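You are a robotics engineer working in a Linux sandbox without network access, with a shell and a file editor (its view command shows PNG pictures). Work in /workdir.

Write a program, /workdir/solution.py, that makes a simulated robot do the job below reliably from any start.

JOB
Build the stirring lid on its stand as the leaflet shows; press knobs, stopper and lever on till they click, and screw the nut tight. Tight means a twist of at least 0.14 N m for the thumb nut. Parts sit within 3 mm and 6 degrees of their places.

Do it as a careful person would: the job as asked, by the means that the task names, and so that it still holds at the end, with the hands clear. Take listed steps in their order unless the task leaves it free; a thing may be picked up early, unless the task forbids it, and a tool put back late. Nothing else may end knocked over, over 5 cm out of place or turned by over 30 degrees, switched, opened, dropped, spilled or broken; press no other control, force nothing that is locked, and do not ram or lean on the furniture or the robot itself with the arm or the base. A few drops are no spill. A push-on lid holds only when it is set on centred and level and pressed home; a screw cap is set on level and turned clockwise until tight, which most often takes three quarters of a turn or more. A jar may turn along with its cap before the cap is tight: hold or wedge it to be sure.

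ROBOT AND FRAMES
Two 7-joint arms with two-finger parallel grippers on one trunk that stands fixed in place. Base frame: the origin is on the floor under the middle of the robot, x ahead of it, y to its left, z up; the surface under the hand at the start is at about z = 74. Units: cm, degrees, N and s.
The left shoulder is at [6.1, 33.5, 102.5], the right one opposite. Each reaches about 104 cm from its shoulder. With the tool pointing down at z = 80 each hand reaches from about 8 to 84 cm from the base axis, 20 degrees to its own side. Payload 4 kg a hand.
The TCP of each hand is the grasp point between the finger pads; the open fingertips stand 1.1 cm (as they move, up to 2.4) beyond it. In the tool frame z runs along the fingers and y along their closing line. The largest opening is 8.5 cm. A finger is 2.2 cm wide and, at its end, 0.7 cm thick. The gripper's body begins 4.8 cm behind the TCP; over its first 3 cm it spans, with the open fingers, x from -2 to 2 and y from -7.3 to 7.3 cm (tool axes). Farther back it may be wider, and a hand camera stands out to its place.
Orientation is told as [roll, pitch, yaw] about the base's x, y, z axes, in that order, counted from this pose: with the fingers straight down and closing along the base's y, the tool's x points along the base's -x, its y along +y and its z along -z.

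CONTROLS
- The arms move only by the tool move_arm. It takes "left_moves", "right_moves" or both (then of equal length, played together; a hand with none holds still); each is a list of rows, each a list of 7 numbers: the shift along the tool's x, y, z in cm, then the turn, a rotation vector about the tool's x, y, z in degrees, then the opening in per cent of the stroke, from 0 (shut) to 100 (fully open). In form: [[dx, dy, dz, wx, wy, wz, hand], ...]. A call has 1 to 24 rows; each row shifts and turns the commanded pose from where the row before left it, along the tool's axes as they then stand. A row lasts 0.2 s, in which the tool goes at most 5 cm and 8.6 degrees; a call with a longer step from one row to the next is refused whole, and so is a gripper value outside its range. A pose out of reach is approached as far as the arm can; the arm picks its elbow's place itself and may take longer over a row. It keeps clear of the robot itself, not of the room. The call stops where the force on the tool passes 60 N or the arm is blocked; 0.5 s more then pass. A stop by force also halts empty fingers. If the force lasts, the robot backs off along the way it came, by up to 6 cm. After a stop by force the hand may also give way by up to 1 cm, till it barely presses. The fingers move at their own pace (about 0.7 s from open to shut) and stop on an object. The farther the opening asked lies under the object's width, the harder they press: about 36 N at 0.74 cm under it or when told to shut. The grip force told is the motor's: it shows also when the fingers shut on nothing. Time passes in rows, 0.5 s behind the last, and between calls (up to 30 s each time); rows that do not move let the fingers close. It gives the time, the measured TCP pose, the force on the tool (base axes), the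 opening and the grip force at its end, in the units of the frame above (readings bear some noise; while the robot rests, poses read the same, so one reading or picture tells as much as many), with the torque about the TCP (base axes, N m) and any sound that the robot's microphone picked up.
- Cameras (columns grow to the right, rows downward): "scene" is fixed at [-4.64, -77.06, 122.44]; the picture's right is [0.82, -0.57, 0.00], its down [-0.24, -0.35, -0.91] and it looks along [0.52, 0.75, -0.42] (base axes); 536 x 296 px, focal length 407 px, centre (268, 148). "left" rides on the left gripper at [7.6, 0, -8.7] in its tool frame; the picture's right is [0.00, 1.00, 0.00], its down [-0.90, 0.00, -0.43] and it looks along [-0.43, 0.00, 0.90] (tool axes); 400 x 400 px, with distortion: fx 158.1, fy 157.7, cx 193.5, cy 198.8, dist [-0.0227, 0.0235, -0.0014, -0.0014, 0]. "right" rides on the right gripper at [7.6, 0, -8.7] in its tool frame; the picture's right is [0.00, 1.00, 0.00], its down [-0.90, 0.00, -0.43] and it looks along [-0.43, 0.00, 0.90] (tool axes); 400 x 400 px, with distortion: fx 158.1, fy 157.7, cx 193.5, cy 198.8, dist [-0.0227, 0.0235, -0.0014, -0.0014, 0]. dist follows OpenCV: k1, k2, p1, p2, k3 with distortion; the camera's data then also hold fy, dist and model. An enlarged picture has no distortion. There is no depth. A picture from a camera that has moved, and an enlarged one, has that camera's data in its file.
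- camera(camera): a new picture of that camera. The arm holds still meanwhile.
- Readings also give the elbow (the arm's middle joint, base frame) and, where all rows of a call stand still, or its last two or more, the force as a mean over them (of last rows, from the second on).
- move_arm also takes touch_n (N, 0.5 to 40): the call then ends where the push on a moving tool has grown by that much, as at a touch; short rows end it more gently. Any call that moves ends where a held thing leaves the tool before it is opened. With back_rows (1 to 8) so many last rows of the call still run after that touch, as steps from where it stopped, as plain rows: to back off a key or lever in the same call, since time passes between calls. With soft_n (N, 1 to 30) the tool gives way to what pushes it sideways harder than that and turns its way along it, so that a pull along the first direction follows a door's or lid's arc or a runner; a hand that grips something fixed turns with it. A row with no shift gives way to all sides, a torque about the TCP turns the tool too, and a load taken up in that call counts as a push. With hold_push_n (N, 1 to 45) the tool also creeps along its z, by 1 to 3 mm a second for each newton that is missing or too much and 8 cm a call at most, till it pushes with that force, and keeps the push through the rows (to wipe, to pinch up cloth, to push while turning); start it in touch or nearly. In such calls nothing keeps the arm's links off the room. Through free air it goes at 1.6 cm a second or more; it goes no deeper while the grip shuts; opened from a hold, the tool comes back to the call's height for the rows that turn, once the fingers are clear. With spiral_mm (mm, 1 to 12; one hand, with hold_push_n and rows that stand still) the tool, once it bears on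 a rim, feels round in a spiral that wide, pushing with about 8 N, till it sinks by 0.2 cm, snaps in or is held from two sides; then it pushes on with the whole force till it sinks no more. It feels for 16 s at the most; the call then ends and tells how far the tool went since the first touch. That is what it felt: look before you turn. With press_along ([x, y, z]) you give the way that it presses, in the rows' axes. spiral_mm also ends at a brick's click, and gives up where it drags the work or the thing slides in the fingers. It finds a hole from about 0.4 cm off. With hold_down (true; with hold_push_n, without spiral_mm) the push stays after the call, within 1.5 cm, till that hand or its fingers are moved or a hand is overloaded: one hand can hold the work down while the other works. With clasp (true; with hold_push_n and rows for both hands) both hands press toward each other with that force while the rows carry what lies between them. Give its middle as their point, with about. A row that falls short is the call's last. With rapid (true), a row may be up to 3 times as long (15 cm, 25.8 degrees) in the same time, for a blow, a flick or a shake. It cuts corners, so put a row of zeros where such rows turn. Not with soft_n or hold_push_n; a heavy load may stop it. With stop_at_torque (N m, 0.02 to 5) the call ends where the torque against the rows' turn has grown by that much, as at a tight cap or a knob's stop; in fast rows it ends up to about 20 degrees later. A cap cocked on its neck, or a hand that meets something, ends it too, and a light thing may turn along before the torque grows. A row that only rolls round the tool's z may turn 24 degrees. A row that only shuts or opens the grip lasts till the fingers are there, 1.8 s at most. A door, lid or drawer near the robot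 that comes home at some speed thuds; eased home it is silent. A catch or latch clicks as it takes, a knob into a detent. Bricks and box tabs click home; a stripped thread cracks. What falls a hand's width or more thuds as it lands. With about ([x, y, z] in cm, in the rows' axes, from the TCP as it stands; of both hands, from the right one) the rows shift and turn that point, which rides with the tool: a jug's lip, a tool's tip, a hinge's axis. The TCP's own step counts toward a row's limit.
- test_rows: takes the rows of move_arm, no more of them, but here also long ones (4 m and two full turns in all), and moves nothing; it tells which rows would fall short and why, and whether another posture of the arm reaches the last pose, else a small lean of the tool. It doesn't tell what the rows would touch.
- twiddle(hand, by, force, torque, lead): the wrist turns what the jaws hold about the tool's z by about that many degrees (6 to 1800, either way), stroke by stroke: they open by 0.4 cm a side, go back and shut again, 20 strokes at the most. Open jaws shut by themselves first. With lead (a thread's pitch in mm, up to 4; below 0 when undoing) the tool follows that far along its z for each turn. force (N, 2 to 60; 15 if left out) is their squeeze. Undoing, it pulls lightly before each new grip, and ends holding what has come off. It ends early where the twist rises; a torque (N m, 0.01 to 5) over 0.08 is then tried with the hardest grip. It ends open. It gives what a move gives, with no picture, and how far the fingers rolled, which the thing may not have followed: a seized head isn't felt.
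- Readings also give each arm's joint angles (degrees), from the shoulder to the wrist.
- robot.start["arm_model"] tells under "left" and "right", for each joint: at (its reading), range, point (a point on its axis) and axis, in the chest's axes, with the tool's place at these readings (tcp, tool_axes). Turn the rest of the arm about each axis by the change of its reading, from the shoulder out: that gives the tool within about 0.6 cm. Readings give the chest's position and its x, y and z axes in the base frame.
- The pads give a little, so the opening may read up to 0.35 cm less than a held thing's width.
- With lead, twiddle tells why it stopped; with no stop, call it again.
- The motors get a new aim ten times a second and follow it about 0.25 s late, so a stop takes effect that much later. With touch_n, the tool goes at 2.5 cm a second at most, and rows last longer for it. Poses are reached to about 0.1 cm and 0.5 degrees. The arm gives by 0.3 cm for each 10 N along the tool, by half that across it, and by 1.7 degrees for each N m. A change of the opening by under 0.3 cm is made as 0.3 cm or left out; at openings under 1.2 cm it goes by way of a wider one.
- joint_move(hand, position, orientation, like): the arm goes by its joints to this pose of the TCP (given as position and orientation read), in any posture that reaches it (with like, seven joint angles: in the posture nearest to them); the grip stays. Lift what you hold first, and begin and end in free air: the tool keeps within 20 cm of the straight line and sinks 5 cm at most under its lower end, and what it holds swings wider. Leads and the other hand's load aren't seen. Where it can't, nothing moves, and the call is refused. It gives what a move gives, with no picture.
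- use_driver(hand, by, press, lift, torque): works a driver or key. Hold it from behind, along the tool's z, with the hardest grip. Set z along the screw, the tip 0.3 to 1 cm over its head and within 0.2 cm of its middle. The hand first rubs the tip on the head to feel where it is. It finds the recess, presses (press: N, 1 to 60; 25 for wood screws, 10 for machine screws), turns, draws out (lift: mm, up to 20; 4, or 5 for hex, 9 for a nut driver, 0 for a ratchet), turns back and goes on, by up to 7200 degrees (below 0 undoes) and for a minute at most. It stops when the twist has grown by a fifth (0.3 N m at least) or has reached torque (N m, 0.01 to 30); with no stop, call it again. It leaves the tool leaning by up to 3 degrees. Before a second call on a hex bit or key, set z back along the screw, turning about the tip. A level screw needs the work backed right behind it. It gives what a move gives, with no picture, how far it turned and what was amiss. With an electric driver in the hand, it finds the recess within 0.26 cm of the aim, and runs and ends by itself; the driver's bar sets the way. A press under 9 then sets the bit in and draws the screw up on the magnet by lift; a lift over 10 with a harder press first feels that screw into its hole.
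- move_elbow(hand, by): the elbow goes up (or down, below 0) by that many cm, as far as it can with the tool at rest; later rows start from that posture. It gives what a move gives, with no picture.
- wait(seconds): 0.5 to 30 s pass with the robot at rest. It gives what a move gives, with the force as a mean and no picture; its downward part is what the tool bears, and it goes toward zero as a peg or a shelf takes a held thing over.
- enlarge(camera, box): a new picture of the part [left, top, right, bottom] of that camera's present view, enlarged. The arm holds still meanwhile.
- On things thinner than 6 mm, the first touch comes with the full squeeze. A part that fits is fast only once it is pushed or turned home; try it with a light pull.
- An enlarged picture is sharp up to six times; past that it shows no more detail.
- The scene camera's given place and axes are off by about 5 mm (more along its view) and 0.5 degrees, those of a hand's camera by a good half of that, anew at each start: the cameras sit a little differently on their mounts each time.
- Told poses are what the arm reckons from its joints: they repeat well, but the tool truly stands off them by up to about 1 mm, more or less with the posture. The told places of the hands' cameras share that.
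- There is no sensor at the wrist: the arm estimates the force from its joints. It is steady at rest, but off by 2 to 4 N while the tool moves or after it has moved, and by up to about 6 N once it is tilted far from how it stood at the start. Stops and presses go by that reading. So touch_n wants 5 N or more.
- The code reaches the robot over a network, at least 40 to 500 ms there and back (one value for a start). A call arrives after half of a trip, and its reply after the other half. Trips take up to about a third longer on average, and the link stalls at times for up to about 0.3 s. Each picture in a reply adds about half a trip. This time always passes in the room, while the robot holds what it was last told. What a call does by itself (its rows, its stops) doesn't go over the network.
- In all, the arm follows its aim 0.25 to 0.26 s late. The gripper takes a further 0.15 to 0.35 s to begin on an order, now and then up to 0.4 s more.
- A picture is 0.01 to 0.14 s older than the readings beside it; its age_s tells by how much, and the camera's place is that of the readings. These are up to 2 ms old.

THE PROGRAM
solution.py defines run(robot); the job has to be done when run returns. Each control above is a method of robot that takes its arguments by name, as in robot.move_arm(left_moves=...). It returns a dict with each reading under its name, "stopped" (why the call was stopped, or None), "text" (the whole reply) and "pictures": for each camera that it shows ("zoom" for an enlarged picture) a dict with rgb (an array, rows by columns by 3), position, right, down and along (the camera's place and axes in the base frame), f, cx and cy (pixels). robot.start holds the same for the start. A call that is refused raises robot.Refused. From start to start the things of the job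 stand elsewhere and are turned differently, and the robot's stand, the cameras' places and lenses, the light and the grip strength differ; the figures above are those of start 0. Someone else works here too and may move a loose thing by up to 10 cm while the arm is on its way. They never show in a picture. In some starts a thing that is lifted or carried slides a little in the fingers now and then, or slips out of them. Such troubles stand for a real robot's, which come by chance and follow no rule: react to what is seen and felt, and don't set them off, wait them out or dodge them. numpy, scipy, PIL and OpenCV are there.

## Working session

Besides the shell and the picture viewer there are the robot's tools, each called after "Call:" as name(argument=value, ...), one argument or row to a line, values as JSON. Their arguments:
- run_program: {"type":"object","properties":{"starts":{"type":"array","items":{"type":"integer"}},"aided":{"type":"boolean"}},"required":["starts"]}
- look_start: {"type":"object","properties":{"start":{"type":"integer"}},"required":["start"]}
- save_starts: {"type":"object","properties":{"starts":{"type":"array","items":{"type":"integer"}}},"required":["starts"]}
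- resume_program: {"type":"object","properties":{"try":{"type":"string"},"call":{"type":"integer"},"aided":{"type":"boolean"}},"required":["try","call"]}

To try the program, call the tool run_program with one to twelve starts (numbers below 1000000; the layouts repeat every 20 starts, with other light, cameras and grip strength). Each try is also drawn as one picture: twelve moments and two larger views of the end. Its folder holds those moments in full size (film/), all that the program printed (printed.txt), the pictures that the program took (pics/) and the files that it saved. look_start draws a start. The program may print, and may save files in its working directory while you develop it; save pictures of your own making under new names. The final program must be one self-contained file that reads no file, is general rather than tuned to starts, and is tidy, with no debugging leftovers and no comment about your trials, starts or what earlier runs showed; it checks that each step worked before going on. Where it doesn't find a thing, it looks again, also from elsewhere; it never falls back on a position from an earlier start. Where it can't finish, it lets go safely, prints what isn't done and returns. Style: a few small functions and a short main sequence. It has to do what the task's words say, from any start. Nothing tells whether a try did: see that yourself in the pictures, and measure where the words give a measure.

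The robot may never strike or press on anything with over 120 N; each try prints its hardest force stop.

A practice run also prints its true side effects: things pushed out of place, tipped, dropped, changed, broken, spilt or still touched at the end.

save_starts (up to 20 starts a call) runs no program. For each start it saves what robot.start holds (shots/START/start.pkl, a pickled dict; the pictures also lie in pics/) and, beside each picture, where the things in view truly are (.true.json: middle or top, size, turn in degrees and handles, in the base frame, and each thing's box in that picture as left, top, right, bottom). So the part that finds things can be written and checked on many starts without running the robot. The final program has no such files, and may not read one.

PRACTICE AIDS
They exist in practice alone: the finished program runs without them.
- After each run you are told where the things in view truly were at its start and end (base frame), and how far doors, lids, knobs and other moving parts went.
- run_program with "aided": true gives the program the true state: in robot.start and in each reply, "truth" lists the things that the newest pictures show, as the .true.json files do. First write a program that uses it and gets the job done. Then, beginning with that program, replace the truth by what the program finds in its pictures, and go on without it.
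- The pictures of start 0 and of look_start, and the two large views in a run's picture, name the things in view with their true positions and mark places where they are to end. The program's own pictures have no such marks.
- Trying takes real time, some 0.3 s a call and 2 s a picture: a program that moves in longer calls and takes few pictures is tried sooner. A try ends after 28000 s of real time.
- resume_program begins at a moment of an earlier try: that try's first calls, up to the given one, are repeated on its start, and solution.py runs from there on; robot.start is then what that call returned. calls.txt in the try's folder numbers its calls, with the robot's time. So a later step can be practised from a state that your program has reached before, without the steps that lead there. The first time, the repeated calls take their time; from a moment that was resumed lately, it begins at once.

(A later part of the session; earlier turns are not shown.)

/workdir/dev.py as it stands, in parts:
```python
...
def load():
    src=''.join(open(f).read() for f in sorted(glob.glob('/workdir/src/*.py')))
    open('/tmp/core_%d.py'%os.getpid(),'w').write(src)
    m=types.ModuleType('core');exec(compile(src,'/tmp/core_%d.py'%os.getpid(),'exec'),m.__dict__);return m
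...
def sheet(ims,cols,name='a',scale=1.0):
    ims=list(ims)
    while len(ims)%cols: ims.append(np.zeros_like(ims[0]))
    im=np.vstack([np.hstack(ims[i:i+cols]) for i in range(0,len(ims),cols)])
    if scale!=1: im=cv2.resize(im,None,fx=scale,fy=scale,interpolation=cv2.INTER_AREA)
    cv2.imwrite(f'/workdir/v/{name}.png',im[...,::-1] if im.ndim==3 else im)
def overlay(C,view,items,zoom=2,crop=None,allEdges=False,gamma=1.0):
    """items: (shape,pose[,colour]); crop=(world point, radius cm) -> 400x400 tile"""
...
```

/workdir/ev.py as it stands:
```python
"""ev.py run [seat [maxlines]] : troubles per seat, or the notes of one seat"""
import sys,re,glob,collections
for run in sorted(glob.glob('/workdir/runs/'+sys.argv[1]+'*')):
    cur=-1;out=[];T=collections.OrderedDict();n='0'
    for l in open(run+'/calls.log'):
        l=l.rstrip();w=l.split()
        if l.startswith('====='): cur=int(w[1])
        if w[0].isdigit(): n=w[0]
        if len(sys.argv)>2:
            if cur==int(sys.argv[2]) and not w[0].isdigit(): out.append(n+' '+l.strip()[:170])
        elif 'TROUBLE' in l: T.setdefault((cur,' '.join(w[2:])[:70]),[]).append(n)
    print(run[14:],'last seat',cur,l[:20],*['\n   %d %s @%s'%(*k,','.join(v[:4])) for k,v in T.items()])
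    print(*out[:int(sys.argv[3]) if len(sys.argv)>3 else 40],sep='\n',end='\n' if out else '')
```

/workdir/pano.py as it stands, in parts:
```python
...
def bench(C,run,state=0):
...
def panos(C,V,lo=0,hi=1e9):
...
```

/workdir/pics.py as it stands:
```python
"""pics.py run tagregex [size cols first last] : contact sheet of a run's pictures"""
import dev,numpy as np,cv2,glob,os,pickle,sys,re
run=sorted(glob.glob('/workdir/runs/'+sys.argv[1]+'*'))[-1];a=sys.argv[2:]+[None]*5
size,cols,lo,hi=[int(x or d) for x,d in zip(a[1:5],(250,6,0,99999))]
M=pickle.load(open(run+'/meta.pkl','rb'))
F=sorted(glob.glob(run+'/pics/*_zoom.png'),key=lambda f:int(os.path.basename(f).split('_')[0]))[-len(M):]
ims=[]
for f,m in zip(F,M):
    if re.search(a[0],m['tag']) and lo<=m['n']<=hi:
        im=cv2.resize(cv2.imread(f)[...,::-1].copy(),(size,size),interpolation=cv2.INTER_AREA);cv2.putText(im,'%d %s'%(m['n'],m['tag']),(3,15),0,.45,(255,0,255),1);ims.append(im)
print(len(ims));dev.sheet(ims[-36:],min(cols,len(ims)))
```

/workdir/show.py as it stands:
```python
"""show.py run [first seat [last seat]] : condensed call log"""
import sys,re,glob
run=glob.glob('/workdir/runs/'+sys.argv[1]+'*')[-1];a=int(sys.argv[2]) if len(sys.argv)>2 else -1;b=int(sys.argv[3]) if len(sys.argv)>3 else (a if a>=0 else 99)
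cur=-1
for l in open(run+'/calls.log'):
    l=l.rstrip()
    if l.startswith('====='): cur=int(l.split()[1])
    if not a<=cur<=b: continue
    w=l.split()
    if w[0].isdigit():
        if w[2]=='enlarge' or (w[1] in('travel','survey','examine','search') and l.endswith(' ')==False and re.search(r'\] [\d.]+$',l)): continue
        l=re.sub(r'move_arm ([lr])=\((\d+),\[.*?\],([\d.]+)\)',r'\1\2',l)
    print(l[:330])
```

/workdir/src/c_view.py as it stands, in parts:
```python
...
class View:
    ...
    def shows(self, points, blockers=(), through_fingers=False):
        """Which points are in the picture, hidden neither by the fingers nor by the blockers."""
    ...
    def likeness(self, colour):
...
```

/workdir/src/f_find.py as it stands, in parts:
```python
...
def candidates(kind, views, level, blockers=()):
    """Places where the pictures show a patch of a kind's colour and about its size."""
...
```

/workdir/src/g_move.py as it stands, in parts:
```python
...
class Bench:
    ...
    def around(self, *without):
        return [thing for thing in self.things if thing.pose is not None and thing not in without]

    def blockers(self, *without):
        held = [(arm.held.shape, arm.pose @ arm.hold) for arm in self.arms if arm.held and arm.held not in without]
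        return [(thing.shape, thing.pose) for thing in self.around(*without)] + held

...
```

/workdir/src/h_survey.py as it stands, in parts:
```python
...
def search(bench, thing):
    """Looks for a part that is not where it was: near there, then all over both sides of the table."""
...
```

Call:
run_program(
  starts=[1,2,3,4,5,6,8,9],
  aided=true,
)

```text
start 1: the program ran to its end; ended at 1391 s after 801 calls; force stops 0; side effects: none; picture: runs/020_start1/film.png
truly, at the start (base frame, cm): stirring paddle middle [56.9, 26.1, 81.9], turned -91.0 degrees; pouring lid middle [45.2, 34.4, 76.6], turned 99.0 degrees; spout shutter middle [52.4, -12.9, 76.4], turned -90.0 degrees; short spring middle [44.7, -17.7, 75.8], turned 149.0 degrees; link frame middle [57.1, 36.9, 76.3], turned -91.0 degrees; shaft seal middle [43.2, -26.3, 75.6], turned 99.0 degrees; long spring middle [44.4, -13.9, 76.1], turned -135.0 degrees; thrust washer middle [52.4, -7.7, 76.1], turned -90.0 degrees; drive bar middle [57.4, -10.0, 75.7], turned -90.0 degrees; clamp knob middle [47.8, -25.4, 75.9], turned -26.0 degrees; clamp knob middle [50.9, -20.4, 75.9], turned 111.0 degrees; clamp knob middle [41.4, -18.1, 76.2], turned -90.0 degrees; clamp knob middle [38.4, -25.5, 75.9], turned -174.0 degrees; vent stopper middle [38.6, -7.1, 75.8], turned 81.0 degrees; thumb lever middle [57.4, -21.0, 76.7], turned -90.0 degrees; thumb nut middle [47.2, -7.3, 76.0], turned -41.0 degrees
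truly, at the end (base frame, cm): stirring paddle middle [52.9, 9.0, 81.8], turned -89.0 degrees; pouring lid middle [52.8, 6.4, 82.9], turned -89.0 degrees; spout shutter middle [52.8, 13.1, 84.5], turned -89.0 degrees; short spring middle [52.8, -0.2, 84.0], turned 144.0 degrees; link frame middle [52.8, 8.8, 85.4], turned -90.0 degrees; shaft seal middle [52.8, 9.0, 84.0], turned 148.0 degrees; long spring middle [52.8, 9.0, 85.3], turned -145.0 degrees; thrust washer middle [52.8, 9.0, 86.4], turned -34.0 degrees; drive bar middle [52.8, 9.1, 87.1], turned -90.0 degrees; clamp knob middle [49.0, 6.0, 83.8], turned -83.0 degrees; clamp knob middle [49.0, 12.0, 83.8], turned 123.0 degrees; clamp knob middle [56.6, 6.1, 83.8], turned -36.0 degrees; clamp knob middle [56.6, 12.1, 83.8], turned 152.0 degrees; vent stopper middle [56.4, 9.1, 83.9], turned -84.0 degrees; thumb lever middle [52.8, 1.9, 84.3], turned -90.0 degrees; thumb nut middle [52.8, 9.0, 88.5], turned -39.0 degrees

start 2: the program ran to its end; ended at 1743 s after 999 calls; force stops 0; side effects: none; picture: runs/020_start2/film.png
truly, at the start (base frame, cm): stirring paddle middle [55.6, 35.1, 81.9], turned -89.0 degrees; pouring lid middle [43.5, 40.1, 76.6], turned -89.0 degrees; spout shutter middle [52.4, -2.9, 76.4], turned -90.0 degrees; short spring middle [50.0, -10.7, 75.8], turned -61.0 degrees; link frame middle [55.3, 45.9, 76.3], turned -89.0 degrees; shaft seal middle [46.9, 2.3, 75.6], turned -90.0 degrees; long spring middle [45.0, -5.2, 76.1], turned 76.0 degrees; thrust washer middle [52.4, 2.3, 76.1], turned -90.0 degrees; drive bar middle [57.4, 0.0, 75.7], turned -90.0 degrees; clamp knob middle [46.7, 6.5, 75.0], turned -27.0 degrees; clamp knob middle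 [41.4, -2.9, 76.2], turned -90.0 degrees; clamp knob middle [41.7, -11.4, 75.9], turned -3.0 degrees; clamp knob middle [35.5, -14.1, 74.7], turned -139.0 degrees; vent stopper middle [53.8, -12.7, 75.8], turned -46.0 degrees; thumb lever middle [57.4, -11.0, 76.7], turned -90.0 degrees; thumb nut middle [46.9, -13.3, 76.0], turned -90.0 degrees
truly, at the end (base frame, cm): stirring paddle middle [52.9, 19.0, 81.7], turned -90.0 degrees; pouring lid middle [52.9, 16.3, 82.9], turned -90.0 degrees; spout shutter middle [52.9, 23.0, 84.5], turned -90.0 degrees; short spring middle [53.0, 9.8, 84.0], turned -38.0 degrees; link frame middle [52.9, 18.7, 85.4], turned -90.0 degrees; shaft seal middle [52.9, 18.9, 84.0], turned -79.0 degrees; long spring middle [52.8, 19.0, 85.3], turned 104.0 degrees; thrust washer middle [52.9, 18.9, 86.4], turned -40.0 degrees; drive bar middle [52.9, 18.9, 87.1], turned -90.0 degrees; clamp knob middle [56.7, 16.0, 83.8], turned 179.0 degrees; clamp knob middle [56.7, 22.0, 83.8], turned -142.0 degrees; clamp knob middle [49.1, 15.9, 83.8], turned -104.0 degrees; clamp knob middle [49.1, 21.9, 83.8], turned 46.0 degrees; vent stopper middle [56.5, 19.0, 83.9], turned -34.0 degrees; thumb lever middle [52.9, 11.8, 84.3], turned -89.0 degrees; thumb nut middle [52.9, 19.0, 88.5], turned -66.0 degrees

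start 3: the program ran to its end; ended at 1437 s after 881 calls; force stops 0; side effects: none; picture: runs/020_start3/film.png
truly, at the start (base frame, cm): stirring paddle middle [50.3, 24.7, 81.9], turned -87.0 degrees; pouring lid middle [35.6, 21.1, 76.6], turned -174.0 degrees; spout shutter middle [47.8, -23.2, 76.4], turned 14.0 degrees; short spring middle [48.7, -19.5, 75.8], turned -133.0 degrees; link frame middle [49.8, 35.5, 76.3], turned -87.0 degrees; shaft seal middle [33.2, -16.4, 75.6], turned -96.0 degrees; long spring middle [43.1, -16.7, 76.1], turned -179.0 degrees; thrust washer middle [47.4, -12.7, 76.1], turned -90.0 degrees; drive bar middle [52.4, -15.0, 75.7], turned -90.0 degrees; clamp knob middle [36.2, -21.9, 75.9], turned 3.0 degrees; clamp knob middle [47.9, -16.4, 75.9], turned -5.0 degrees; clamp knob middle [38.1, -26.8, 75.9], turned -64.0 degrees; clamp knob middle [40.4, -10.7, 75.9], turned -83.0 degrees; vent stopper middle [38.6, -31.6, 75.8], turned 154.0 degrees; thumb lever middle [52.4, -26.0, 76.7], turned -90.0 degrees; thumb nut middle [45.7, -32.7, 75.4], turned 176.0 degrees
truly, at the end (base frame, cm): stirring paddle middle [47.9, 4.0, 81.7], turned -90.0 degrees; pouring lid middle [47.3, 6.6, 82.9], turned 102.0 degrees; spout shutter middle [47.8, -23.2, 76.4], turned 14.0 degrees; short spring middle [48.7, -19.5, 75.8], turned -133.0 degrees; link frame middle [49.8, 35.5, 76.3], turned -87.0 degrees; shaft seal middle [33.2, -16.4, 75.6], turned -96.0 degrees; long spring middle [43.1, -16.7, 76.1], turned -179.0 degrees; thrust washer middle [47.4, -12.7, 76.1], turned -90.0 degrees; drive bar middle [52.4, -15.0, 75.7], turned -90.0 degrees; clamp knob middle [50.9, 7.7, 83.8], turned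 86.0 degrees; clamp knob middle [44.8, 0.2, 83.8], turned 124.0 degrees; clamp knob middle [43.5, 6.1, 83.8], turned 132.0 degrees; clamp knob middle [52.2, 1.8, 83.8], turned -139.0 degrees; vent stopper middle [51.5, 4.7, 83.9], turned 151.0 degrees; thumb lever middle [52.4, -26.0, 76.7], turned -90.0 degrees; thumb nut middle [45.4, -38.6, 74.8], turned -168.0 degrees
trouble the stopper is not in its place

start 4: the program ran to its end; ended at 2010 s after 1065 calls; force stops 0; side effects: none; picture: runs/020_start4/film.png
truly, at the start (base frame, cm): stirring paddle middle [51.4, 21.2, 81.9], turned -86.0 degrees; pouring lid middle [37.8, 30.1, 76.6], turned -5.0 degrees; spout shutter middle [47.9, -19.2, 76.4], turned 31.0 degrees; short spring middle [45.1, -24.2, 75.8], turned -45.0 degrees; link frame middle [50.6, 31.9, 76.3], turned -86.0 degrees; shaft seal middle [34.0, -33.5, 74.4], turned 14.0 degrees; long spring middle [39.6, -16.0, 76.1], turned 162.0 degrees; thrust washer middle [47.4, -12.7, 76.1], turned -90.0 degrees; drive bar middle [52.4, -15.0, 75.7], turned -90.0 degrees; clamp knob middle [40.8, -11.1, 75.9], turned 22.0 degrees; clamp knob middle [36.5, -19.3, 75.9], turned -82.0 degrees; clamp knob middle [48.7, -23.9, 75.9], turned 90.0 degrees; clamp knob middle [36.4, -21.8, 75.9], turned 168.0 degrees; vent stopper middle [58.7, -30.5, 74.6], turned 41.0 degrees; thumb lever middle [52.4, -26.0, 76.7], turned -90.0 degrees; thumb nut middle [28.4, -24.8, 74.8], turned 80.0 degrees
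truly, at the end (base frame, cm): stirring paddle middle [47.9, 4.0, 81.8], turned -89.0 degrees; pouring lid middle [47.8, 1.4, 82.9], turned -90.0 degrees; spout shutter middle [47.9, 8.1, 84.5], turned 90.0 degrees; short spring middle [47.8, -5.2, 84.0], turned -34.0 degrees; link frame middle [47.9, 3.9, 85.4], turned -90.0 degrees; shaft seal middle [47.9, 4.1, 84.0], turned 76.0 degrees; long spring middle [47.8, 4.1, 85.3], turned -177.0 degrees; thrust washer middle [47.8, 4.1, 86.4], turned -17.0 degrees; drive bar middle [47.9, 4.1, 87.1], turned -90.0 degrees; clamp knob middle [51.7, 7.0, 83.8], turned -146.0 degrees; clamp knob middle [51.6, 1.0, 83.8], turned -159.0 degrees; clamp knob middle [44.0, 1.1, 83.8], turned -90.0 degrees; clamp knob middle [44.1, 7.1, 83.8], turned -151.0 degrees; vent stopper middle [51.5, 4.0, 83.9], turned 117.0 degrees; thumb lever middle [47.8, -3.0, 84.3], turned -91.0 degrees; thumb nut middle [47.9, 4.1, 88.5], turned -7.0 degrees

start 5: the program ran to its end; ended at 2164 s after 1092 calls; force stops 0; side effects: none; picture: runs/020_start5/film.png
truly, at the start (base frame, cm): stirring paddle middle [46.2, 28.8, 81.9], turned -89.0 degrees; pouring lid middle [30.4, 32.2, 76.6], turned 96.0 degrees; spout shutter middle [40.0, -13.5, 76.4], turned -94.0 degrees; short spring middle [36.9, -18.1, 75.8], turned -90.0 degrees; link frame middle [46.0, 39.6, 76.3], turned -89.0 degrees; shaft seal middle [26.9, -4.3, 74.4], turned 52.0 degrees; long spring middle [47.6, -15.4, 76.1], turned 69.0 degrees; thrust washer middle [42.4, -7.7, 76.1], turned -90.0 degrees; drive bar middle [47.4, -10.0, 75.7], turned -90.0 degrees; clamp knob middle [30.3, -11.2, 75.9], turned 103.0 degrees; clamp knob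 middle [33.5, -11.6, 75.9], turned -89.0 degrees; clamp knob middle [32.9, -19.6, 75.9], turned -72.0 degrees; clamp knob middle [38.4, -4.9, 75.9], turned 48.0 degrees; vent stopper middle [37.5, -25.9, 75.8], turned 36.0 degrees; thumb lever middle [47.4, -21.0, 76.7], turned -90.0 degrees; thumb nut middle [31.8, -24.8, 76.0], turned 107.0 degrees
truly, at the end (base frame, cm): stirring paddle middle [42.9, 9.0, 81.7], turned -91.0 degrees; pouring lid middle [42.9, 6.4, 82.9], turned -90.0 degrees; spout shutter middle [42.8, 13.2, 84.5], turned -89.0 degrees; short spring middle [42.9, -0.2, 84.0], turned -96.0 degrees; link frame middle [42.8, 8.9, 85.4], turned -89.0 degrees; shaft seal middle [27.0, -4.3, 74.4], turned 49.0 degrees; long spring middle [42.8, 9.0, 84.5], turned -170.0 degrees; thrust washer middle [42.8, 9.0, 85.6], turned 0.0 degrees; drive bar middle [42.9, 9.0, 86.3], turned -80.0 degrees; clamp knob middle [39.1, 6.0, 83.8], turned 16.0 degrees; clamp knob middle [46.6, 12.1, 83.8], turned 81.0 degrees; clamp knob middle [46.7, 6.1, 83.8], turned -138.0 degrees; clamp knob middle [39.0, 12.0, 83.8], turned -110.0 degrees; vent stopper middle [46.4, 9.1, 83.9], turned 124.0 degrees; thumb lever middle [42.9, 2.0, 84.3], turned -89.0 degrees; thumb nut middle [42.9, 9.0, 88.5], turned 91.0 degrees
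Traceback (most recent call last):
  File "/workdir/dev_run.py", line 72, in run
    C.install(b,C.SEATS[i])
    ~~~~~~~~~^^^^^^^^^^^^^^
  File "/tmp/core_4516.py", line 1602, in install
    thing = min((thing for thing in bench.all(seat.kind) if not thing.fitted),
ValueError: min() iterable argument is empty

start 6: the program ran to its end; ended at 1501 s after 1111 calls; force stops 0; side effects: none; picture: runs/020_start6/film.png
truly, at the start (base frame, cm): stirring paddle middle [50.7, 23.7, 81.9], turned -92.0 degrees; pouring lid middle [38.0, 30.6, 76.6], turned 77.0 degrees; spout shutter middle [47.6, -21.2, 76.4], turned -143.0 degrees; short spring middle [48.0, -16.4, 75.8], turned 55.0 degrees; link frame middle [51.0, 34.5, 76.3], turned -92.0 degrees; shaft seal middle [53.2, -32.5, 74.4], turned 171.0 degrees; long spring middle [43.2, -26.2, 76.1], turned 118.0 degrees; thrust washer middle [47.4, -12.7, 76.1], turned -90.0 degrees; drive bar middle [52.4, -15.0, 75.7], turned -90.0 degrees; clamp knob middle [33.9, -13.1, 75.9], turned -51.0 degrees; clamp knob middle [36.4, -17.9, 76.2], turned -90.0 degrees; clamp knob middle [40.5, -17.8, 75.9], turned -36.0 degrees; clamp knob middle [36.4, -28.3, 76.2], turned -90.0 degrees; vent stopper middle [36.8, -33.1, 74.6], turned 8.0 degrees; thumb lever middle [52.4, -26.0, 76.7], turned -90.0 degrees; thumb nut middle [31.7, -18.7, 75.4], turned 83.0 degrees
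truly, at the end (base frame, cm): stirring paddle middle [47.9, 4.1, 81.8], turned -90.0 degrees; pouring lid middle [47.9, 1.5, 82.9], turned -90.0 degrees; spout shutter middle [48.0, 8.3, 84.5], turned -90.0 degrees; link frame middle [51.0, 34.5, 76.3], turned -92.0 degrees; shaft seal middle [53.2, -32.5, 74.4], turned 171.0 degrees; long spring middle [43.2, -26.2, 76.1], turned 118.0 degrees; thrust washer middle [47.4, -12.7, 76.1], turned -90.0 degrees; drive bar middle [52.4, -15.0, 75.7], turned -90.0 degrees; clamp knob middle [44.2, 7.1, 83.8], turned -155.0 degrees; clamp knob middle [51.8, 7.1, 83.8], turned -96.0 degrees; clamp knob middle [44.1, 1.1, 83.8], turned -62.0 degrees; clamp knob middle [51.7, 1.1, 83.8], turned -168.0 degrees; vent stopper middle [51.6, 4.1, 83.9], turned 4.0 degrees; thumb lever middle [47.9, -3.0, 84.3], turned -90.0 degrees; thumb nut middle [31.7, -18.7, 75.4], turned 83.0 degrees; stirring lid leaflet middle [68.8, 9.0, 87.3], turned -89.0 degrees
trouble the seal is not in its place

start 8: the program ran to its end; ended at 1813 s after 970 calls; force stops 0; side effects: none; picture: runs/020_start8/film.png
truly, at the start (base frame, cm): stirring paddle middle [50.8, 26.1, 81.9], turned -91.0 degrees; pouring lid middle [37.6, 29.8, 76.6], turned 112.0 degrees; spout shutter middle [47.4, -17.9, 76.4], turned -90.0 degrees; short spring middle [37.6, -21.1, 75.8], turned 11.0 degrees; link frame middle [51.0, 36.9, 76.3], turned -91.0 degrees; shaft seal middle [41.9, -12.7, 75.6], turned -90.0 degrees; long spring middle [45.4, -24.5, 76.1], turned -25.0 degrees; thrust washer middle [47.4, -12.7, 76.1], turned -90.0 degrees; drive bar middle [52.0, -18.0, 75.7], turned -112.0 degrees; clamp knob middle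 [30.8, -28.7, 74.7], turned -91.0 degrees; clamp knob middle [36.4, -17.9, 76.2], turned -90.0 degrees; clamp knob middle [37.9, -24.4, 75.9], turned -81.0 degrees; clamp knob middle [34.7, -21.3, 75.9], turned -74.0 degrees; vent stopper middle [38.0, -9.6, 75.8], turned 30.0 degrees; thumb lever middle [52.4, -26.0, 76.7], turned -90.0 degrees; thumb nut middle [38.6, -29.6, 76.0], turned 85.0 degrees
truly, at the end (base frame, cm): stirring paddle middle [47.9, 4.0, 81.8], turned -89.0 degrees; pouring lid middle [47.8, 1.4, 82.9], turned -90.0 degrees; spout shutter middle [47.8, 8.1, 84.5], turned -90.0 degrees; short spring middle [47.8, -5.1, 84.0], turned 11.0 degrees; link frame middle [47.8, 3.8, 85.4], turned -89.0 degrees; shaft seal middle [47.8, 4.1, 84.0], turned -149.0 degrees; long spring middle [47.8, 4.0, 85.3], turned 10.0 degrees; thrust washer middle [47.8, 4.1, 86.4], turned -22.0 degrees; drive bar middle [47.8, 4.1, 87.1], turned -90.0 degrees; clamp knob middle [51.6, 7.1, 83.8], turned 40.0 degrees; clamp knob middle [51.6, 1.1, 83.8], turned -43.0 degrees; clamp knob middle [44.0, 1.1, 83.8], turned 38.0 degrees; clamp knob middle [44.0, 7.1, 83.8], turned 133.0 degrees; vent stopper middle [51.4, 4.1, 83.9], turned -147.0 degrees; thumb lever middle [47.8, -3.0, 84.3], turned -89.0 degrees; thumb nut middle [47.8, 4.1, 88.5], turned 98.0 degrees

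start 9: the program ran to its end; ended at 1697 s after 950 calls; force stops 0; side effects: none; picture: runs/020_start9/film.png
truly, at the start (base frame, cm): stirring paddle middle [51.9, 36.1, 81.9], turned -91.0 degrees; pouring lid middle [36.2, 37.2, 76.6], turned -106.0 degrees; spout shutter middle [47.4, -7.9, 76.4], turned -90.0 degrees; short spring middle [39.9, -14.7, 75.8], turned -62.0 degrees; link frame middle [52.1, 46.9, 76.3], turned -91.0 degrees; shaft seal middle [51.1, -23.6, 74.4], turned -67.0 degrees; long spring middle [52.6, -10.2, 76.1], turned 55.0 degrees; thrust washer middle [47.4, -2.7, 76.1], turned -90.0 degrees; drive bar middle [52.4, -5.0, 75.7], turned -90.0 degrees; clamp knob middle [35.3, 2.8, 74.7], turned 100.0 degrees; clamp knob middle [46.5, -12.5, 75.9], turned -77.0 degrees; clamp knob middle [40.0, -10.8, 75.9], turned -85.0 degrees; clamp knob middle [30.8, -13.1, 74.7], turned 116.0 degrees; vent stopper middle [47.4, -18.3, 76.3], turned -90.0 degrees; thumb lever middle [52.4, -16.0, 76.7], turned -90.0 degrees; thumb nut middle [31.7, -7.0, 75.4], turned 152.0 degrees
truly, at the end (base frame, cm): stirring paddle middle [47.9, 14.0, 81.7], turned -89.0 degrees; pouring lid middle [47.9, 11.4, 82.9], turned -90.0 degrees; spout shutter middle [47.9, 18.1, 84.5], turned -90.0 degrees; short spring middle [47.8, 4.8, 84.0], turned -138.0 degrees; link frame middle [47.9, 13.7, 85.4], turned 90.0 degrees; shaft seal middle [47.9, 14.1, 84.0], turned -9.0 degrees; long spring middle [48.0, 14.1, 85.3], turned 100.0 degrees; thrust washer middle [47.9, 14.0, 86.4], turned -26.0 degrees; drive bar middle [47.9, 14.1, 87.1], turned -90.0 degrees; clamp knob middle [44.1, 11.1, 83.8], turned 103.0 degrees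; clamp knob middle [44.1, 17.1, 83.8], turned 167.0 degrees; clamp knob middle [51.7, 11.1, 83.8], turned 147.0 degrees; clamp knob middle [51.7, 17.1, 83.8], turned 70.0 degrees; vent stopper middle [51.5, 14.1, 83.9], turned 31.0 degrees; thumb lever middle [47.9, 7.0, 84.3], turned -89.0 degrees; thumb nut middle [47.9, 14.0, 88.5], turned -107.0 degrees
```

```bash
cd /workdir; python3 ev.py 020; grep SLIDE runs/020*/calls.log | cut -c10-170 | head -50
```

```text
020_start1 last seat 15 cpu 124
020_start2 last seat 15 cpu 252 
   11 the long spring does not go down on its seat @817
020_start3 last seat 6 cpu 177 
   6 the stopper does not click @637 
   6 the stopper cannot be made out @777,881
020_start4 last seat 15 cpu 244 
   6 the stopper slipped out of the fingers @522
020_start5 last seat 15 cpu 206 
   1 the fingers met something beside the lid @149,175 
   4 the hand does not get to a pose @422 
   15 the drive bar was not gripped as planned @1092
020_start6 last seat 10 cpu 139 
   10 the seal is not to be seen @771,941,1111
020_start8 last seat 15 cpu 199
020_start9 last seat 15 cpu 165 
   10 the seal was not gripped as planned @706,720
start1/calls.log:   SLIDE thumb nut tool [-0.17 -0.01  0.25] world [-0.16  0.02 -0.25] tilt -1 true t1 y-38 w3.53
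start2/calls.log:   SLIDE knob tool [ 0.02 -0.04  0.01] world [0.02 0.04 0.01] tilt 6 true t4 y69 w1.47
start2/calls.log:   SLIDE thumb nut tool [-0.12 -0.06  0.18] world [ 0.07  0.12 -0.18] tilt -1 true t0 y-60 w3.65
start4/calls.log:   SLIDE knob tool [ 0.03 -0.21  0.02] world [ 0.18 -0.1  -0.04] tilt -0 true t0 y-154 w1.48
start4/calls.log:   SLIDE thumb nut tool [ 0.16 -0.13  0.05] world [ 0.13 -0.16 -0.05] tilt -0 true t0 y-9 w3.55
start4/calls.log:   SLIDE thumb nut tool [-0.01  0.06  0.3 ] world [-0.05  0.01 -0.3 ] tilt 0 true t0 y-8 w3.55
start5/calls.log:   SLIDE lid tool [-0.21  0.   -0.08] world [-0.09 -0.16  0.13] tilt -0 true t0 y-91 w2.12
start5/calls.log:   SLIDE knob tool [0.09 0.02 0.05] world [0.04 0.08 0.06] tilt 7 true t4 y-89 w1.48
start5/calls.log:   SLIDE knob tool [-0.09 -0.18  0.04] world [-0.11 -0.17  0.01] tilt 1 true t1 y131 w1.48
start5/calls.log:   SLIDE knob tool [ 0.18 -0.12  0.03] world [-0.21 -0.07 -0.03] tilt -0 true t0 y-111 w1.48
start5/calls.log:   SLIDE stopper tool [ 0.12  0.15 -0.06] world [-0.04 -0.15  0.13] tilt -1 true t0 y139 w1.25
start5/calls.log:   SLIDE seal tool [ 0.   -0.07  8.07] world [-0.03 -0.05 -8.07] tilt -0 true t0 y49 w1.48
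start5/calls.log:   SLIDE seal tool [ 6.39 -9.51  3.84] world [-8.82 -7.34 -3.79] tilt 0 true t0 y49 w1.48
start5/calls.log:   SLIDE seal tool [ 9.48 -3.85  4.77] world [-9.53 -3.74 -4.76] tilt -0 true t0 y49 w1.48
start5/calls.log:   SLIDE seal tool [ 0.02  0.09 -1.4 ] world [-0.02  0.09  1.4 ] tilt 0 true t0 y49 w1.48
start5/calls.log:   SLIDE seal tool [ 0.1  -0.23 -2.11] world [-0.12 -0.23  2.11] tilt 0 true t0 y49 w1.48
start5/calls.log:   SLIDE seal tool [-0.08  0.01 -1.18] world [0.07 0.02 1.18] tilt -0 true t0 y49 w1.48
start5/calls.log:   SLIDE seal tool [-0.03  0.06 -3.6 ] world [0.03 0.08 3.6 ] tilt 0 true t0 y49 w1.48
start5/calls.log:   SLIDE seal tool [-0.01 -0.02 -0.58] world [ 0.01 -0.02  0.58] tilt 0 true t0 y49 w1.48
start5/calls.log:   SLIDE thumb nut tool [-0.03  0.01  0.24] world [-0.01  0.03 -0.24] tilt -1 true t0 y93 w3.57
start8/calls.log:   SLIDE knob tool [-0.01  0.08  0.01] world [ 0.01  0.06 -0.06] tilt 39 true t109 y-71 w1.40
start8/calls.log:   SLIDE knob tool [-0.04 -0.01  0.01] world [ 0.03 -0.02  0.01] tilt 65 true t141 y-62 w1.36
start8/calls.log:   SLIDE knob tool [ 0.02  0.04 -0.01] world [ 0.    0.04 -0.01] tilt 72 true t177 y-53 w1.36
start8/calls.log:   SLIDE knob tool [-0.2   0.16 -0.04] world [ 0.2  -0.1   0.14] tilt 0 true t1 y48 w1.47
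start8/calls.log:   SLIDE knob tool [ 0.2  -0.03 -0.06] world [ 0.07 -0.08  0.19] tilt 2 true t2 y86 w1.47
start8/calls.log:   SLIDE knob tool [ 0.17 -0.09 -0.04] world [ 0.13 -0.03  0.15] tilt 1 true t1 y86 w1.47
start9/calls.log:   SLIDE knob tool [ 0.16  0.17 -0.03] world [-0.21 -0.04 -0.1 ] tilt 3 true t3 y43 w1.54
start9/calls.log:   SLIDE link frame tool [ 0.03 -0.05 -0.02] world [0.03 0.05 0.02] tilt 4 true t2 y179 w4.19
start9/calls.log:   SLIDE link frame tool [-0.05  0.02 -0.03] world [-0.02  0.05  0.03] tilt -4 true t0 y90 w4.19
start9/calls.log:   SLIDE thumb nut tool [-0.02 -0.14 -0.01] world [0.14 0.02 0.01] tilt 4 true t2 y-108 w2.40
```

```bash
cd /workdir; python3 ev.py 020_start3 1 8; python3 show.py 020_start4 6 6 | head -24 | cut -c1-200;  python3 show.py 020_start5 1 1 | head -14 | cut -c1-200; python3 show.py 020_start5 10 10 | head -16 | cut -c1-200; python3 show.py 020_start9 10 10 | head -22 | cut -c1-200;
```

```text
020_start3 last seat 6 cpu 177
123 ===== 1 lid
133 recognise lid 0.45 [40.81 21.42 76.58] t0.0 y1.1 ERR [ 5.21  0.32 -0.02] true t0 y-174
133 plan_move l 0.5 w2.2 pick(0.3 tilt 0 yaw 151 o3.4) place(0.2 tilt 0 yaw 60 o3.4) end tilt 0
137 fit lid 0.50 [40.81 21.4  76.58] t0.0 y1.1 moved [-0.01 -0.01  0.  ] ERR [ 5.21  0.3  -0.02] true t0 y-174
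139 lower -0.02
142 fit lid 0.47 [40.69 21.34 80.02] t0.3 y1.2 moved [-0.04  0.01  0.02] ERR [5.09 0.24 0.02] true t0 y-175
146 fit stand 0.85 [47.79  2.75 78.45] t0.0 y-90.0 moved [ 0.   -0.03  0.  ]
147 fit lid 0.35 [47.78  1.45 92.45] t0.2 y-90.4 moved [-0.03  0.   -0.01] ERR [-0.02 -5.25 -0.05] true t0 y93
===== 6 stopper
   recognise stopper 0.75 [ 58.65 -30.47  74.74] t90.0 y-47.8 ERR [-0.05  0.03  0.14] true t90 y41
   plan_move l 5.1 w1.3 pick(1.2 tilt 30 yaw -49 o2.5) place(2.4 tilt 60 yaw -105 o2.5) end tilt 0
511 close_on l1 -> [38.02,45.99,112.08] [-0.1,0.0,-40.0] [-0.4,-0.2,-0.3] 2.69
   fit stopper 0.72 [ 58.49 -30.25  74.74] t90.0 y123.4 moved [-0.17  0.22 -0.  ] ERR [-0.21  0.25  0.14] true t90 y41
519 close_on l2 -> [57.71,-29.29,79.35] [0.0,-30.1,-49.8] [-0.5,0.5,0.3] 2.69
520 close_on l11 touch_n=6.0 -> [57.65,-29.36,76.89] [-0.1,-30.1,-49.3] [-0.7,-0.3,1.5] 2.69
   lower -0.03
521 close_on l1 -> [57.66,-29.35,76.92] [-0.1,-30.1,-49.3] [-0.5,-0.5,1.3] 1.28
522 take l5 -> [57.63,-29.34,77.3] [0.0,-30.0,-49.3] [0.4,0.1,1.2] 0.0 stopped in row 1 (left hand): the held thing left the tool; the commanded pose is now the measured one
   TROUBLE check_hold the stopper slipped out of the fingers
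   recognise stopper 0.00 [ 56.57 -30.48  73.79] t0.0 y0.0 ERR [-4.43  4.22 -0.91] true t90 y-47
   recognise stopper 0.00 [ 58.6  -29.1   73.28] t0.0 y0.0 ERR [-2.4   5.6  -1.42] true t90 y-47
   recognise stopper 0.66 [ 61.11 -34.57  74.72] t69.5 y110.0 ERR [0.11 0.13 0.02] true t90 y-47
   recognise stopper 0.74 [ 61.   -34.6   74.74] t90.0 y52.5 ERR [-0.    0.1   0.04] true t90 y-47
   plan_move r 5.1 w1.3 pick(0.7 tilt 30 yaw -137 o2.5) place(3.0 tilt 60 yaw -165 o2.5) end tilt 0
571 close_on r1 -> [66.91,-45.83,81.55] [0.0,0.2,-14.9] [1.6,1.6,-0.6] 2.48
   fit stopper 0.92 [ 61.02 -34.61  74.74] t90.0 y-135.7 moved [ 0.03 -0.01 -0.  ] ERR [0.02 0.09 0.04] true t90 y-47
576 close_on r2 -> [61.94,-33.73,79.45] [0.3,-29.8,-136.9] [1.2,0.6,-0.8] 2.48
577 close_on r12 touch_n=6.0 -> [61.88,-33.78,76.91] [0.2,-30.0,-137.0] [2.4,0.7,0.7] 2.48
   lower -0.01
578 close_on r1 -> [61.89,-33.78,76.92] [0.2,-30.0,-137.0] [2.3,0.7,0.7] 1.28
579 take r5 -> [61.86,-33.81,80.45] [0.2,-29.9,-137.0] [1.5,-0.6,-2.2] 1.28
   fit stopper 0.30 [ 61.02 -34.66  78.26] t89.9 y172.6 moved [ 0.03 -0.02 -0.01] ERR [0.12 0.04 0.06] true t90 y-45
===== 1 lid
   recognise lid 0.83 [30.45 32.24 76.61] t0.0 y96.4 ERR [0.05 0.04 0.01] true t0 y96
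   plan_move r 2.2 w2.2 pick(0.4 tilt 15 yaw 66 o3.4) place(1.8 tilt 15 yaw -120 o3.4) end tilt 0
139 close_on r1 -> [38.1,-45.93,112.07] [-0.6,0.1,-60.3] [1.2,0.3,0.3] 3.39
   fit lid 0.85 [30.47 32.35 76.61] t0.0 y96.1 moved [0.02 0.1  0.  ] ERR [0.07 0.15 0.01] true t0 y96
147 close_on r2 -> [30.56,29.22,81.31] [-0.2,-14.7,66.0] [-0.1,-0.7,1.5] 3.39
148 close_on r11 touch_n=6.0 -> [30.61,29.21,79.07] [-0.1,-14.7,65.9] [-0.3,-0.7,4.4] 3.39 stopped in row 11 (right hand): the force on the tool changed by as much as was asked; the commanded pose now
   lower 0.21
149 close_on r2 -> [30.57,29.26,82.92] [-0.2,-14.8,65.9] [-0.3,-2.3,0.6] 3.39
   TROUBLE close_on the fingers met something beside the lid
   recognise lid 0.82 [30.45 32.29 76.61] t0.0 y96.4 ERR [-0.05 -0.01  0.01] true t0 y96
   plan_move r 2.2 w2.2 pick(0.4 tilt 15 yaw 66 o3.4) place(1.8 tilt 15 yaw -120 o3.4) end tilt 0
165 close_on r1 -> [38.04,-45.97,112.01] [-0.2,0.4,-60.2] [0.6,0.3,1.1] 3.39
   fit lid 0.83 [30.49 32.38 76.61] t0.0 y96.1 moved [0.04 0.09 0.  ] ERR [-0.01  0.08  0.01] true t0 y96
===== 10 seal
   recognise seal 0.93 [27.07 -4.25 74.47] t0.0 y1.0 ERR [0.17 0.05 0.07] true t0 y52
   plan_move r 1.2 w1.9 pick(0.3 tilt 0 yaw -29 o3.1) place(0.2 tilt 0 yaw -1 o3.1) end tilt 180
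870 close_on r1 -> [32.95,-15.56,81.16] [-0.1,0.3,-15.4] [1.1,-0.7,1.0] 3.13
   fit seal 0.97 [26.99 -4.23 74.47] t180.0 y157.8 moved [-0.08  0.02 -0.  ] ERR [0.09 0.07 0.07] true t0 y52
874 close_on r2 -> [26.94,-4.24,79.21] [0.0,-0.1,-29.4] [2.6,-1.0,1.7] 3.13
875 close_on r12 touch_n=6.0 -> [27.0,-4.23,76.71] [-0.4,0.2,-28.9] [2.2,-1.0,0.6] 3.13
   lower 0.01
876 close_on r1 -> [26.99,-4.22,76.73] [-0.3,0.2,-28.9] [2.2,-1.1,0.5] 1.59
877 take r5 -> [26.95,-4.23,78.48] [-0.3,0.2,-28.9] [1.5,-1.6,-1.1] 1.8 stopped in row 3 (right hand): the held thing left the tool; the commanded pose is now the measured one
   fit seal 0.19 [27.05 -4.31 76.31] t179.9 y151.4 moved [ 0.1  -0.08  0.09] ERR [ 0.05 -0.01  1.91] true t0 y49
   SLIDE seal tool [ 0.   -0.07  8.07] world [-0.03 -0.05 -8.07] tilt -0 true t0 y49 w1.48
   SLIDE seal tool [ 6.39 -9.51  3.84] world [-8.82 -7.34 -3.79] tilt 0 true t0 y49 w1.48
   SLIDE seal tool [ 9.48 -3.85  4.77] world [-9.53 -3.74 -4.76] tilt -0 true t0 y49 w1.48
   SLIDE seal tool [ 0.02  0.09 -1.4 ] world [-0.02  0.09  1.4 ] tilt 0 true t0 y49 w1.48
   fit lid 0.90 [43.03  6.38 82.95] t0.0 y-90.7 moved [0.09 0.08 0.  ] ERR [0.13 0.08 0.05] true t0 y-91
===== 10 seal
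   recognise seal 0.97 [ 51.02 -23.62  74.4 ] t0.0 y-2.9 ERR [-0.08 -0.02 -0.  ] true t180 y-67
   plan_move r 1.0 w1.9 pick(0.0 tilt 0 yaw 87 o3.1) place(0.2 tilt 0 yaw 150 o3.1) end tilt 180
699 close_on r1 -> [45.7,-26.28,81.05] [-0.2,0.3,120.2] [0.4,0.3,1.2] 3.01
   fit seal 0.98 [ 51.06 -23.6   74.4 ] t180.0 y-91.4 moved [ 0.04  0.02 -0.  ] ERR [-0.04  0.   -0.  ] true t180 y-67
702 close_on r2 -> [51.04,-23.74,79.17] [-0.1,0.2,87.2] [0.5,-0.5,1.2] 3.01
703 close_on r12 touch_n=6.0 -> [51.01,-23.75,76.57] [-0.1,0.2,87.2] [0.5,-0.7,2.2] 3.01
   lower -0.06
704 close_on r1 -> [51.0,-23.76,76.6] [-0.3,-0.2,87.2] [1.0,-0.6,1.5] 1.54
705 let_go r1 -> [51.0,-23.76,76.6] [-0.3,-0.2,87.2] [1.1,-0.5,1.3] 3.14
706 let_go r6 -> [51.01,-23.74,80.59] [-0.3,-0.2,87.2] [0.4,0.0,2.1] 3.14
   TROUBLE close_on the seal was not gripped as planned
   recognise seal 0.97 [ 50.96 -23.67  74.4 ] t0.0 y2.0 ERR [-0.04  0.03 -0.  ] true t180 y-70
   plan_move r 1.0 w1.9 pick(0.0 tilt 0 yaw 92 o3.1) place(0.2 tilt 0 yaw 150 o3.1) end tilt 180
713 close_on r1 -> [45.63,-26.29,81.09] [-0.3,-0.1,119.9] [-0.4,0.5,1.3] 3.14
   fit seal 0.96 [ 50.97 -23.66  74.4 ] t180.0 y-86.3 moved [ 0.01  0.01 -0.  ] ERR [-0.03  0.04 -0.  ] true t180 y-70
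716 close_on r2 -> [51.02,-23.78,79.1] [-0.1,0.1,92.2] [0.3,-1.1,3.2] 3.14
717 close_on r11 touch_n=6.0 -> [50.92,-23.83,76.59] [-0.1,0.1,92.2] [-0.2,0.3,1.2] 3.14
   lower -0.04
718 close_on r1 -> [50.92,-23.83,76.61] [-0.2,0.1,92.2] [0.3,0.0,1.3] 1.54
719 let_go r1 -> [50.92,-23.83,76.62] [-0.2,0.1,92.2] [0.3,-0.1,1.1] 3.14
720 let_go r6 -> [50.9,-23.83,80.58] [-0.2,0.0,92.2] [1.5,2.8,0.5] 3.14
```

```bash
cd /workdir; for r in runs/020_start{1,2,4,5,8,9} runs/019_start11; do echo $r; python3 - $r <<'E'
import sys,re
r=sys.argv[1];M={l.split()[0]:l for l in open(r+'/more.log')};on=0;out=[]
for l in open(r+'/calls.log'):
    if l.startswith('====='): on=l.split()[1]=='10'
    w=l.split()
    if on and w[0] in M and w[1] in('close_on','take','insert','set_down') :
        m=re.search(r',([\d.]+)\).*-> \[.*?,.*?,(.*?)\] \S+ \[.*?,.*?,(.*?)\] (\S+)',l)
        if m and float(m[1])<25: out.append('%s z%s f%s ask%.2f w%s g%s'%(w[1][:2],m[2],m[3],float(m[1])*.085,m[4],re.search(r'\] ([\d.]+) \[',M[w[0]])[1]))
print(*out[:9],sep=' | ')
E
done; python3 pics.py 020_start5 'close_on|glance|check_hold' 300 5 873 895
```

```text
runs/020_start1
cl z77.96 f0.7 ask1.60 w1.72 g3.4 | ta z81.36 f-0.6 ask1.60 w1.72 g3.6 | in z91.83 f-0.8 ask1.60 w1.72 g3.6 | in z91.53 f-0.7 ask1.60 w1.72 g3.8 | in z90.41 f0.4 ask1.60 w1.88 g10.9 | in z86.72 f-0.1 ask1.60 w1.88 g11.8 | in z86.39 f3.1 ask1.60 w1.88 g11.0
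runs/020_start2
cl z77.77 f0.1 ask1.60 w1.66 g3.0 | ta z81.29 f-0.1 ask1.60 w1.66 g2.4 | in z91.51 f0.2 ask1.60 w1.66 g2.7 | in z91.31 f0.3 ask1.60 w1.66 g2.6 | in z90.19 f-1.0 ask1.60 w1.79 g6.2 | in z86.6 f0.9 ask1.60 w1.79 g6.1 | in z86.09 f1.6 ask1.60 w1.79 g5.8
runs/020_start4
cl z76.71 f-0.9 ask1.60 w1.72 g3.3 | ta z80.26 f-2.8 ask1.60 w1.72 g2.8 | in z91.71 f-0.8 ask1.60 w1.72 g3.5 | in z91.53 f0.1 ask1.60 w1.68 g3.0 | in z90.44 f-1.2 ask1.60 w1.84 g6.0 | in z86.77 f-0.5 ask1.60 w1.84 g7.1 | in z86.27 f1.0 ask1.60 w1.84 g7.0
runs/020_start5
cl z76.73 f0.5 ask1.60 w1.59 g7.5 | ta z78.48 f-1.1 ask1.60 w1.8 g0.0 | in z91.78 f1.6 ask1.60 w1.48 g0.0 | in z91.55 f1.9 ask1.60 w1.48 g0.1 | in z90.42 f2.5 ask1.60 w1.48 g0.2 | in z86.82 f2.1 ask1.60 w1.48 g0.1 | in z86.24 f1.5 ask1.60 w1.48 g0.1
runs/020_start8
cl z77.72 f0.7 ask1.60 w1.68 g3.5 | ta z81.24 f0.7 ask1.60 w1.68 g2.9 | in z91.53 f-0.2 ask1.60 w1.68 g3.2 | in z91.19 f1.3 ask1.60 w1.68 g3.6 | in z90.18 f1.7 ask1.60 w1.79 g8.3 | in z86.58 f0.9 ask1.60 w1.79 g7.7 | in z86.06 f2.3 ask1.60 w1.79 g8.1
runs/020_start9
cl z76.6 f1.5 ask1.60 w1.54 g5.7 | cl z76.61 f1.3 ask1.60 w1.54 g5.4 | cl z76.73 f1.1 ask1.60 w1.66 g2.0 | ta z80.19 f0.3 ask1.60 w1.66 g2.2 | in z91.83 f2.4 ask1.60 w1.66 g1.6 | in z91.43 f1.9 ask1.60 w1.66 g2.0 | in z90.37 f1.9 ask1.60 w1.76 g4.2 | in z86.77 f1.1 ask1.60 w1.76 g4.3 | in z86.34 f4.4 ask1.60 w1.76 g4.8
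runs/019_start11
cl z77.17 f1.9 ask1.60 w1.73 g3.5 | ta z80.67 f-1.9 ask1.60 w1.73 g3.3 | in z91.79 f-1.4 ask1.60 w1.73 g3.6 | in z91.39 f-0.5 ask1.60 w1.73 g2.9 | in z90.29 f-0.5 ask1.60 w1.88 g7.4 | in z86.81 f-1.3 ask1.60 w1.88 g7.8 | in z86.25 f-1.2 ask1.60 w1.88 g7.4
5
```

View /workdir/v/a.png

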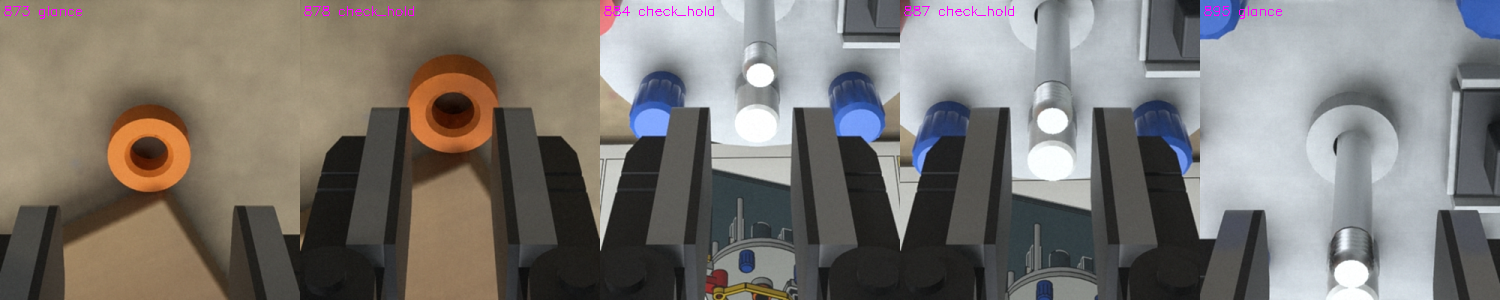

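```bash
cd /workdir; python3 ev.py 020_start6 -1 60 | grep seal;python3 ev.py 020_start6 10 8; cat > t9.py <<'E'
import dev,pano,numpy as np,cv2
C=dev.load();np.set_printoptions(precision=2,suppress=True)
b,V=pano.bench(C,'020_start6',0);P=pano.panos(C,V,0,700)
print(len(P),[p.n for p in P]);p0=np.array([53.2,-32.5,74.4])
ims=[dev.overlay(C,p,[(t.shape,t.pose) for t in b.around() if t.kind in(C.LEVER,C.SMALL_BOARD)],2,(p0,5)) for p in P[3:7]]
for p in P[3:7]: print(p.shows(p0+C.CROSS,b.blockers(b.one(C.SMALL_BOARD))),C.candidates(C.SEAL,[p],75.4,[])[:4])
b,V=pano.bench(C,'020_start3',1);W=[v for v in V if 123<v.n<=133]
print([v.n for v in W],b.one(C.LID).middle)
ims+=[cv2.resize(v.rgb,(400,400)) for v in W]+[cv2.resize(np.dstack([W[0].likeness('white')*255]*3).astype('u1'),(400,400))]
dev.sheet(ims,4)
E
python3 t9.py
```

```text
020_start6 last seat 10 cpu 139
601 ===== 10 seal
616 recognise seal 0.14 [ 52.64 -32.    75.4 ] t56.9 y-91.9 ERR [-0.56  0.5   1.  ] true t0 y171
632 recognise seal 0.20 [ 53.13 -32.5   74.38] t0.0 y7.2 ERR [-0.07 -0.   -0.02] true t0 y171
682 recognise seal 0.09 [ 52.08 -31.51  75.88] t52.0 y-79.3 ERR [-1.12  0.99  1.48] true t0 y171
699 recognise seal 0.27 [ 53.15 -32.47  74.38] t0.0 y1.7 ERR [-0.05  0.03 -0.02] true t0 y171
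715 recognise seal 0.27 [ 53.15 -32.46  74.38] t0.0 y2.4 ERR [-0.05  0.04 -0.02] true t0 y171
734 recognise seal 0.05 [ 51.17 -29.07  77.81] t40.3 y-104.7 ERR [-2.03  3.43  3.41] true t0 y171
771 recognise seal 0.09 [ 53.01 -32.33  74.75] t47.7 y-105.9 ERR [-0.19  0.17  0.35] true t0 y171
17 [8, 38, 46, 86, 94, 609, 616, 625, 632, 643, 650, 657, 665, 675, 682, 692, 699]
[ True  True  True  True  True] [array([ 52.84, -32.15,  75.4 ]), array([ 52.25, -23.41,  75.4 ])]
[ True  True  True  True  True] [array([ 52.62, -32.36,  75.4 ])]
[ True  True  True  True  True] [array([ 52.86, -32.12,  75.4 ])]
[ True  True  True  True  True] [array([ 52.75, -31.84,  75.4 ])]
[128, 130, 133] [38.69 23.94 76.58]
```

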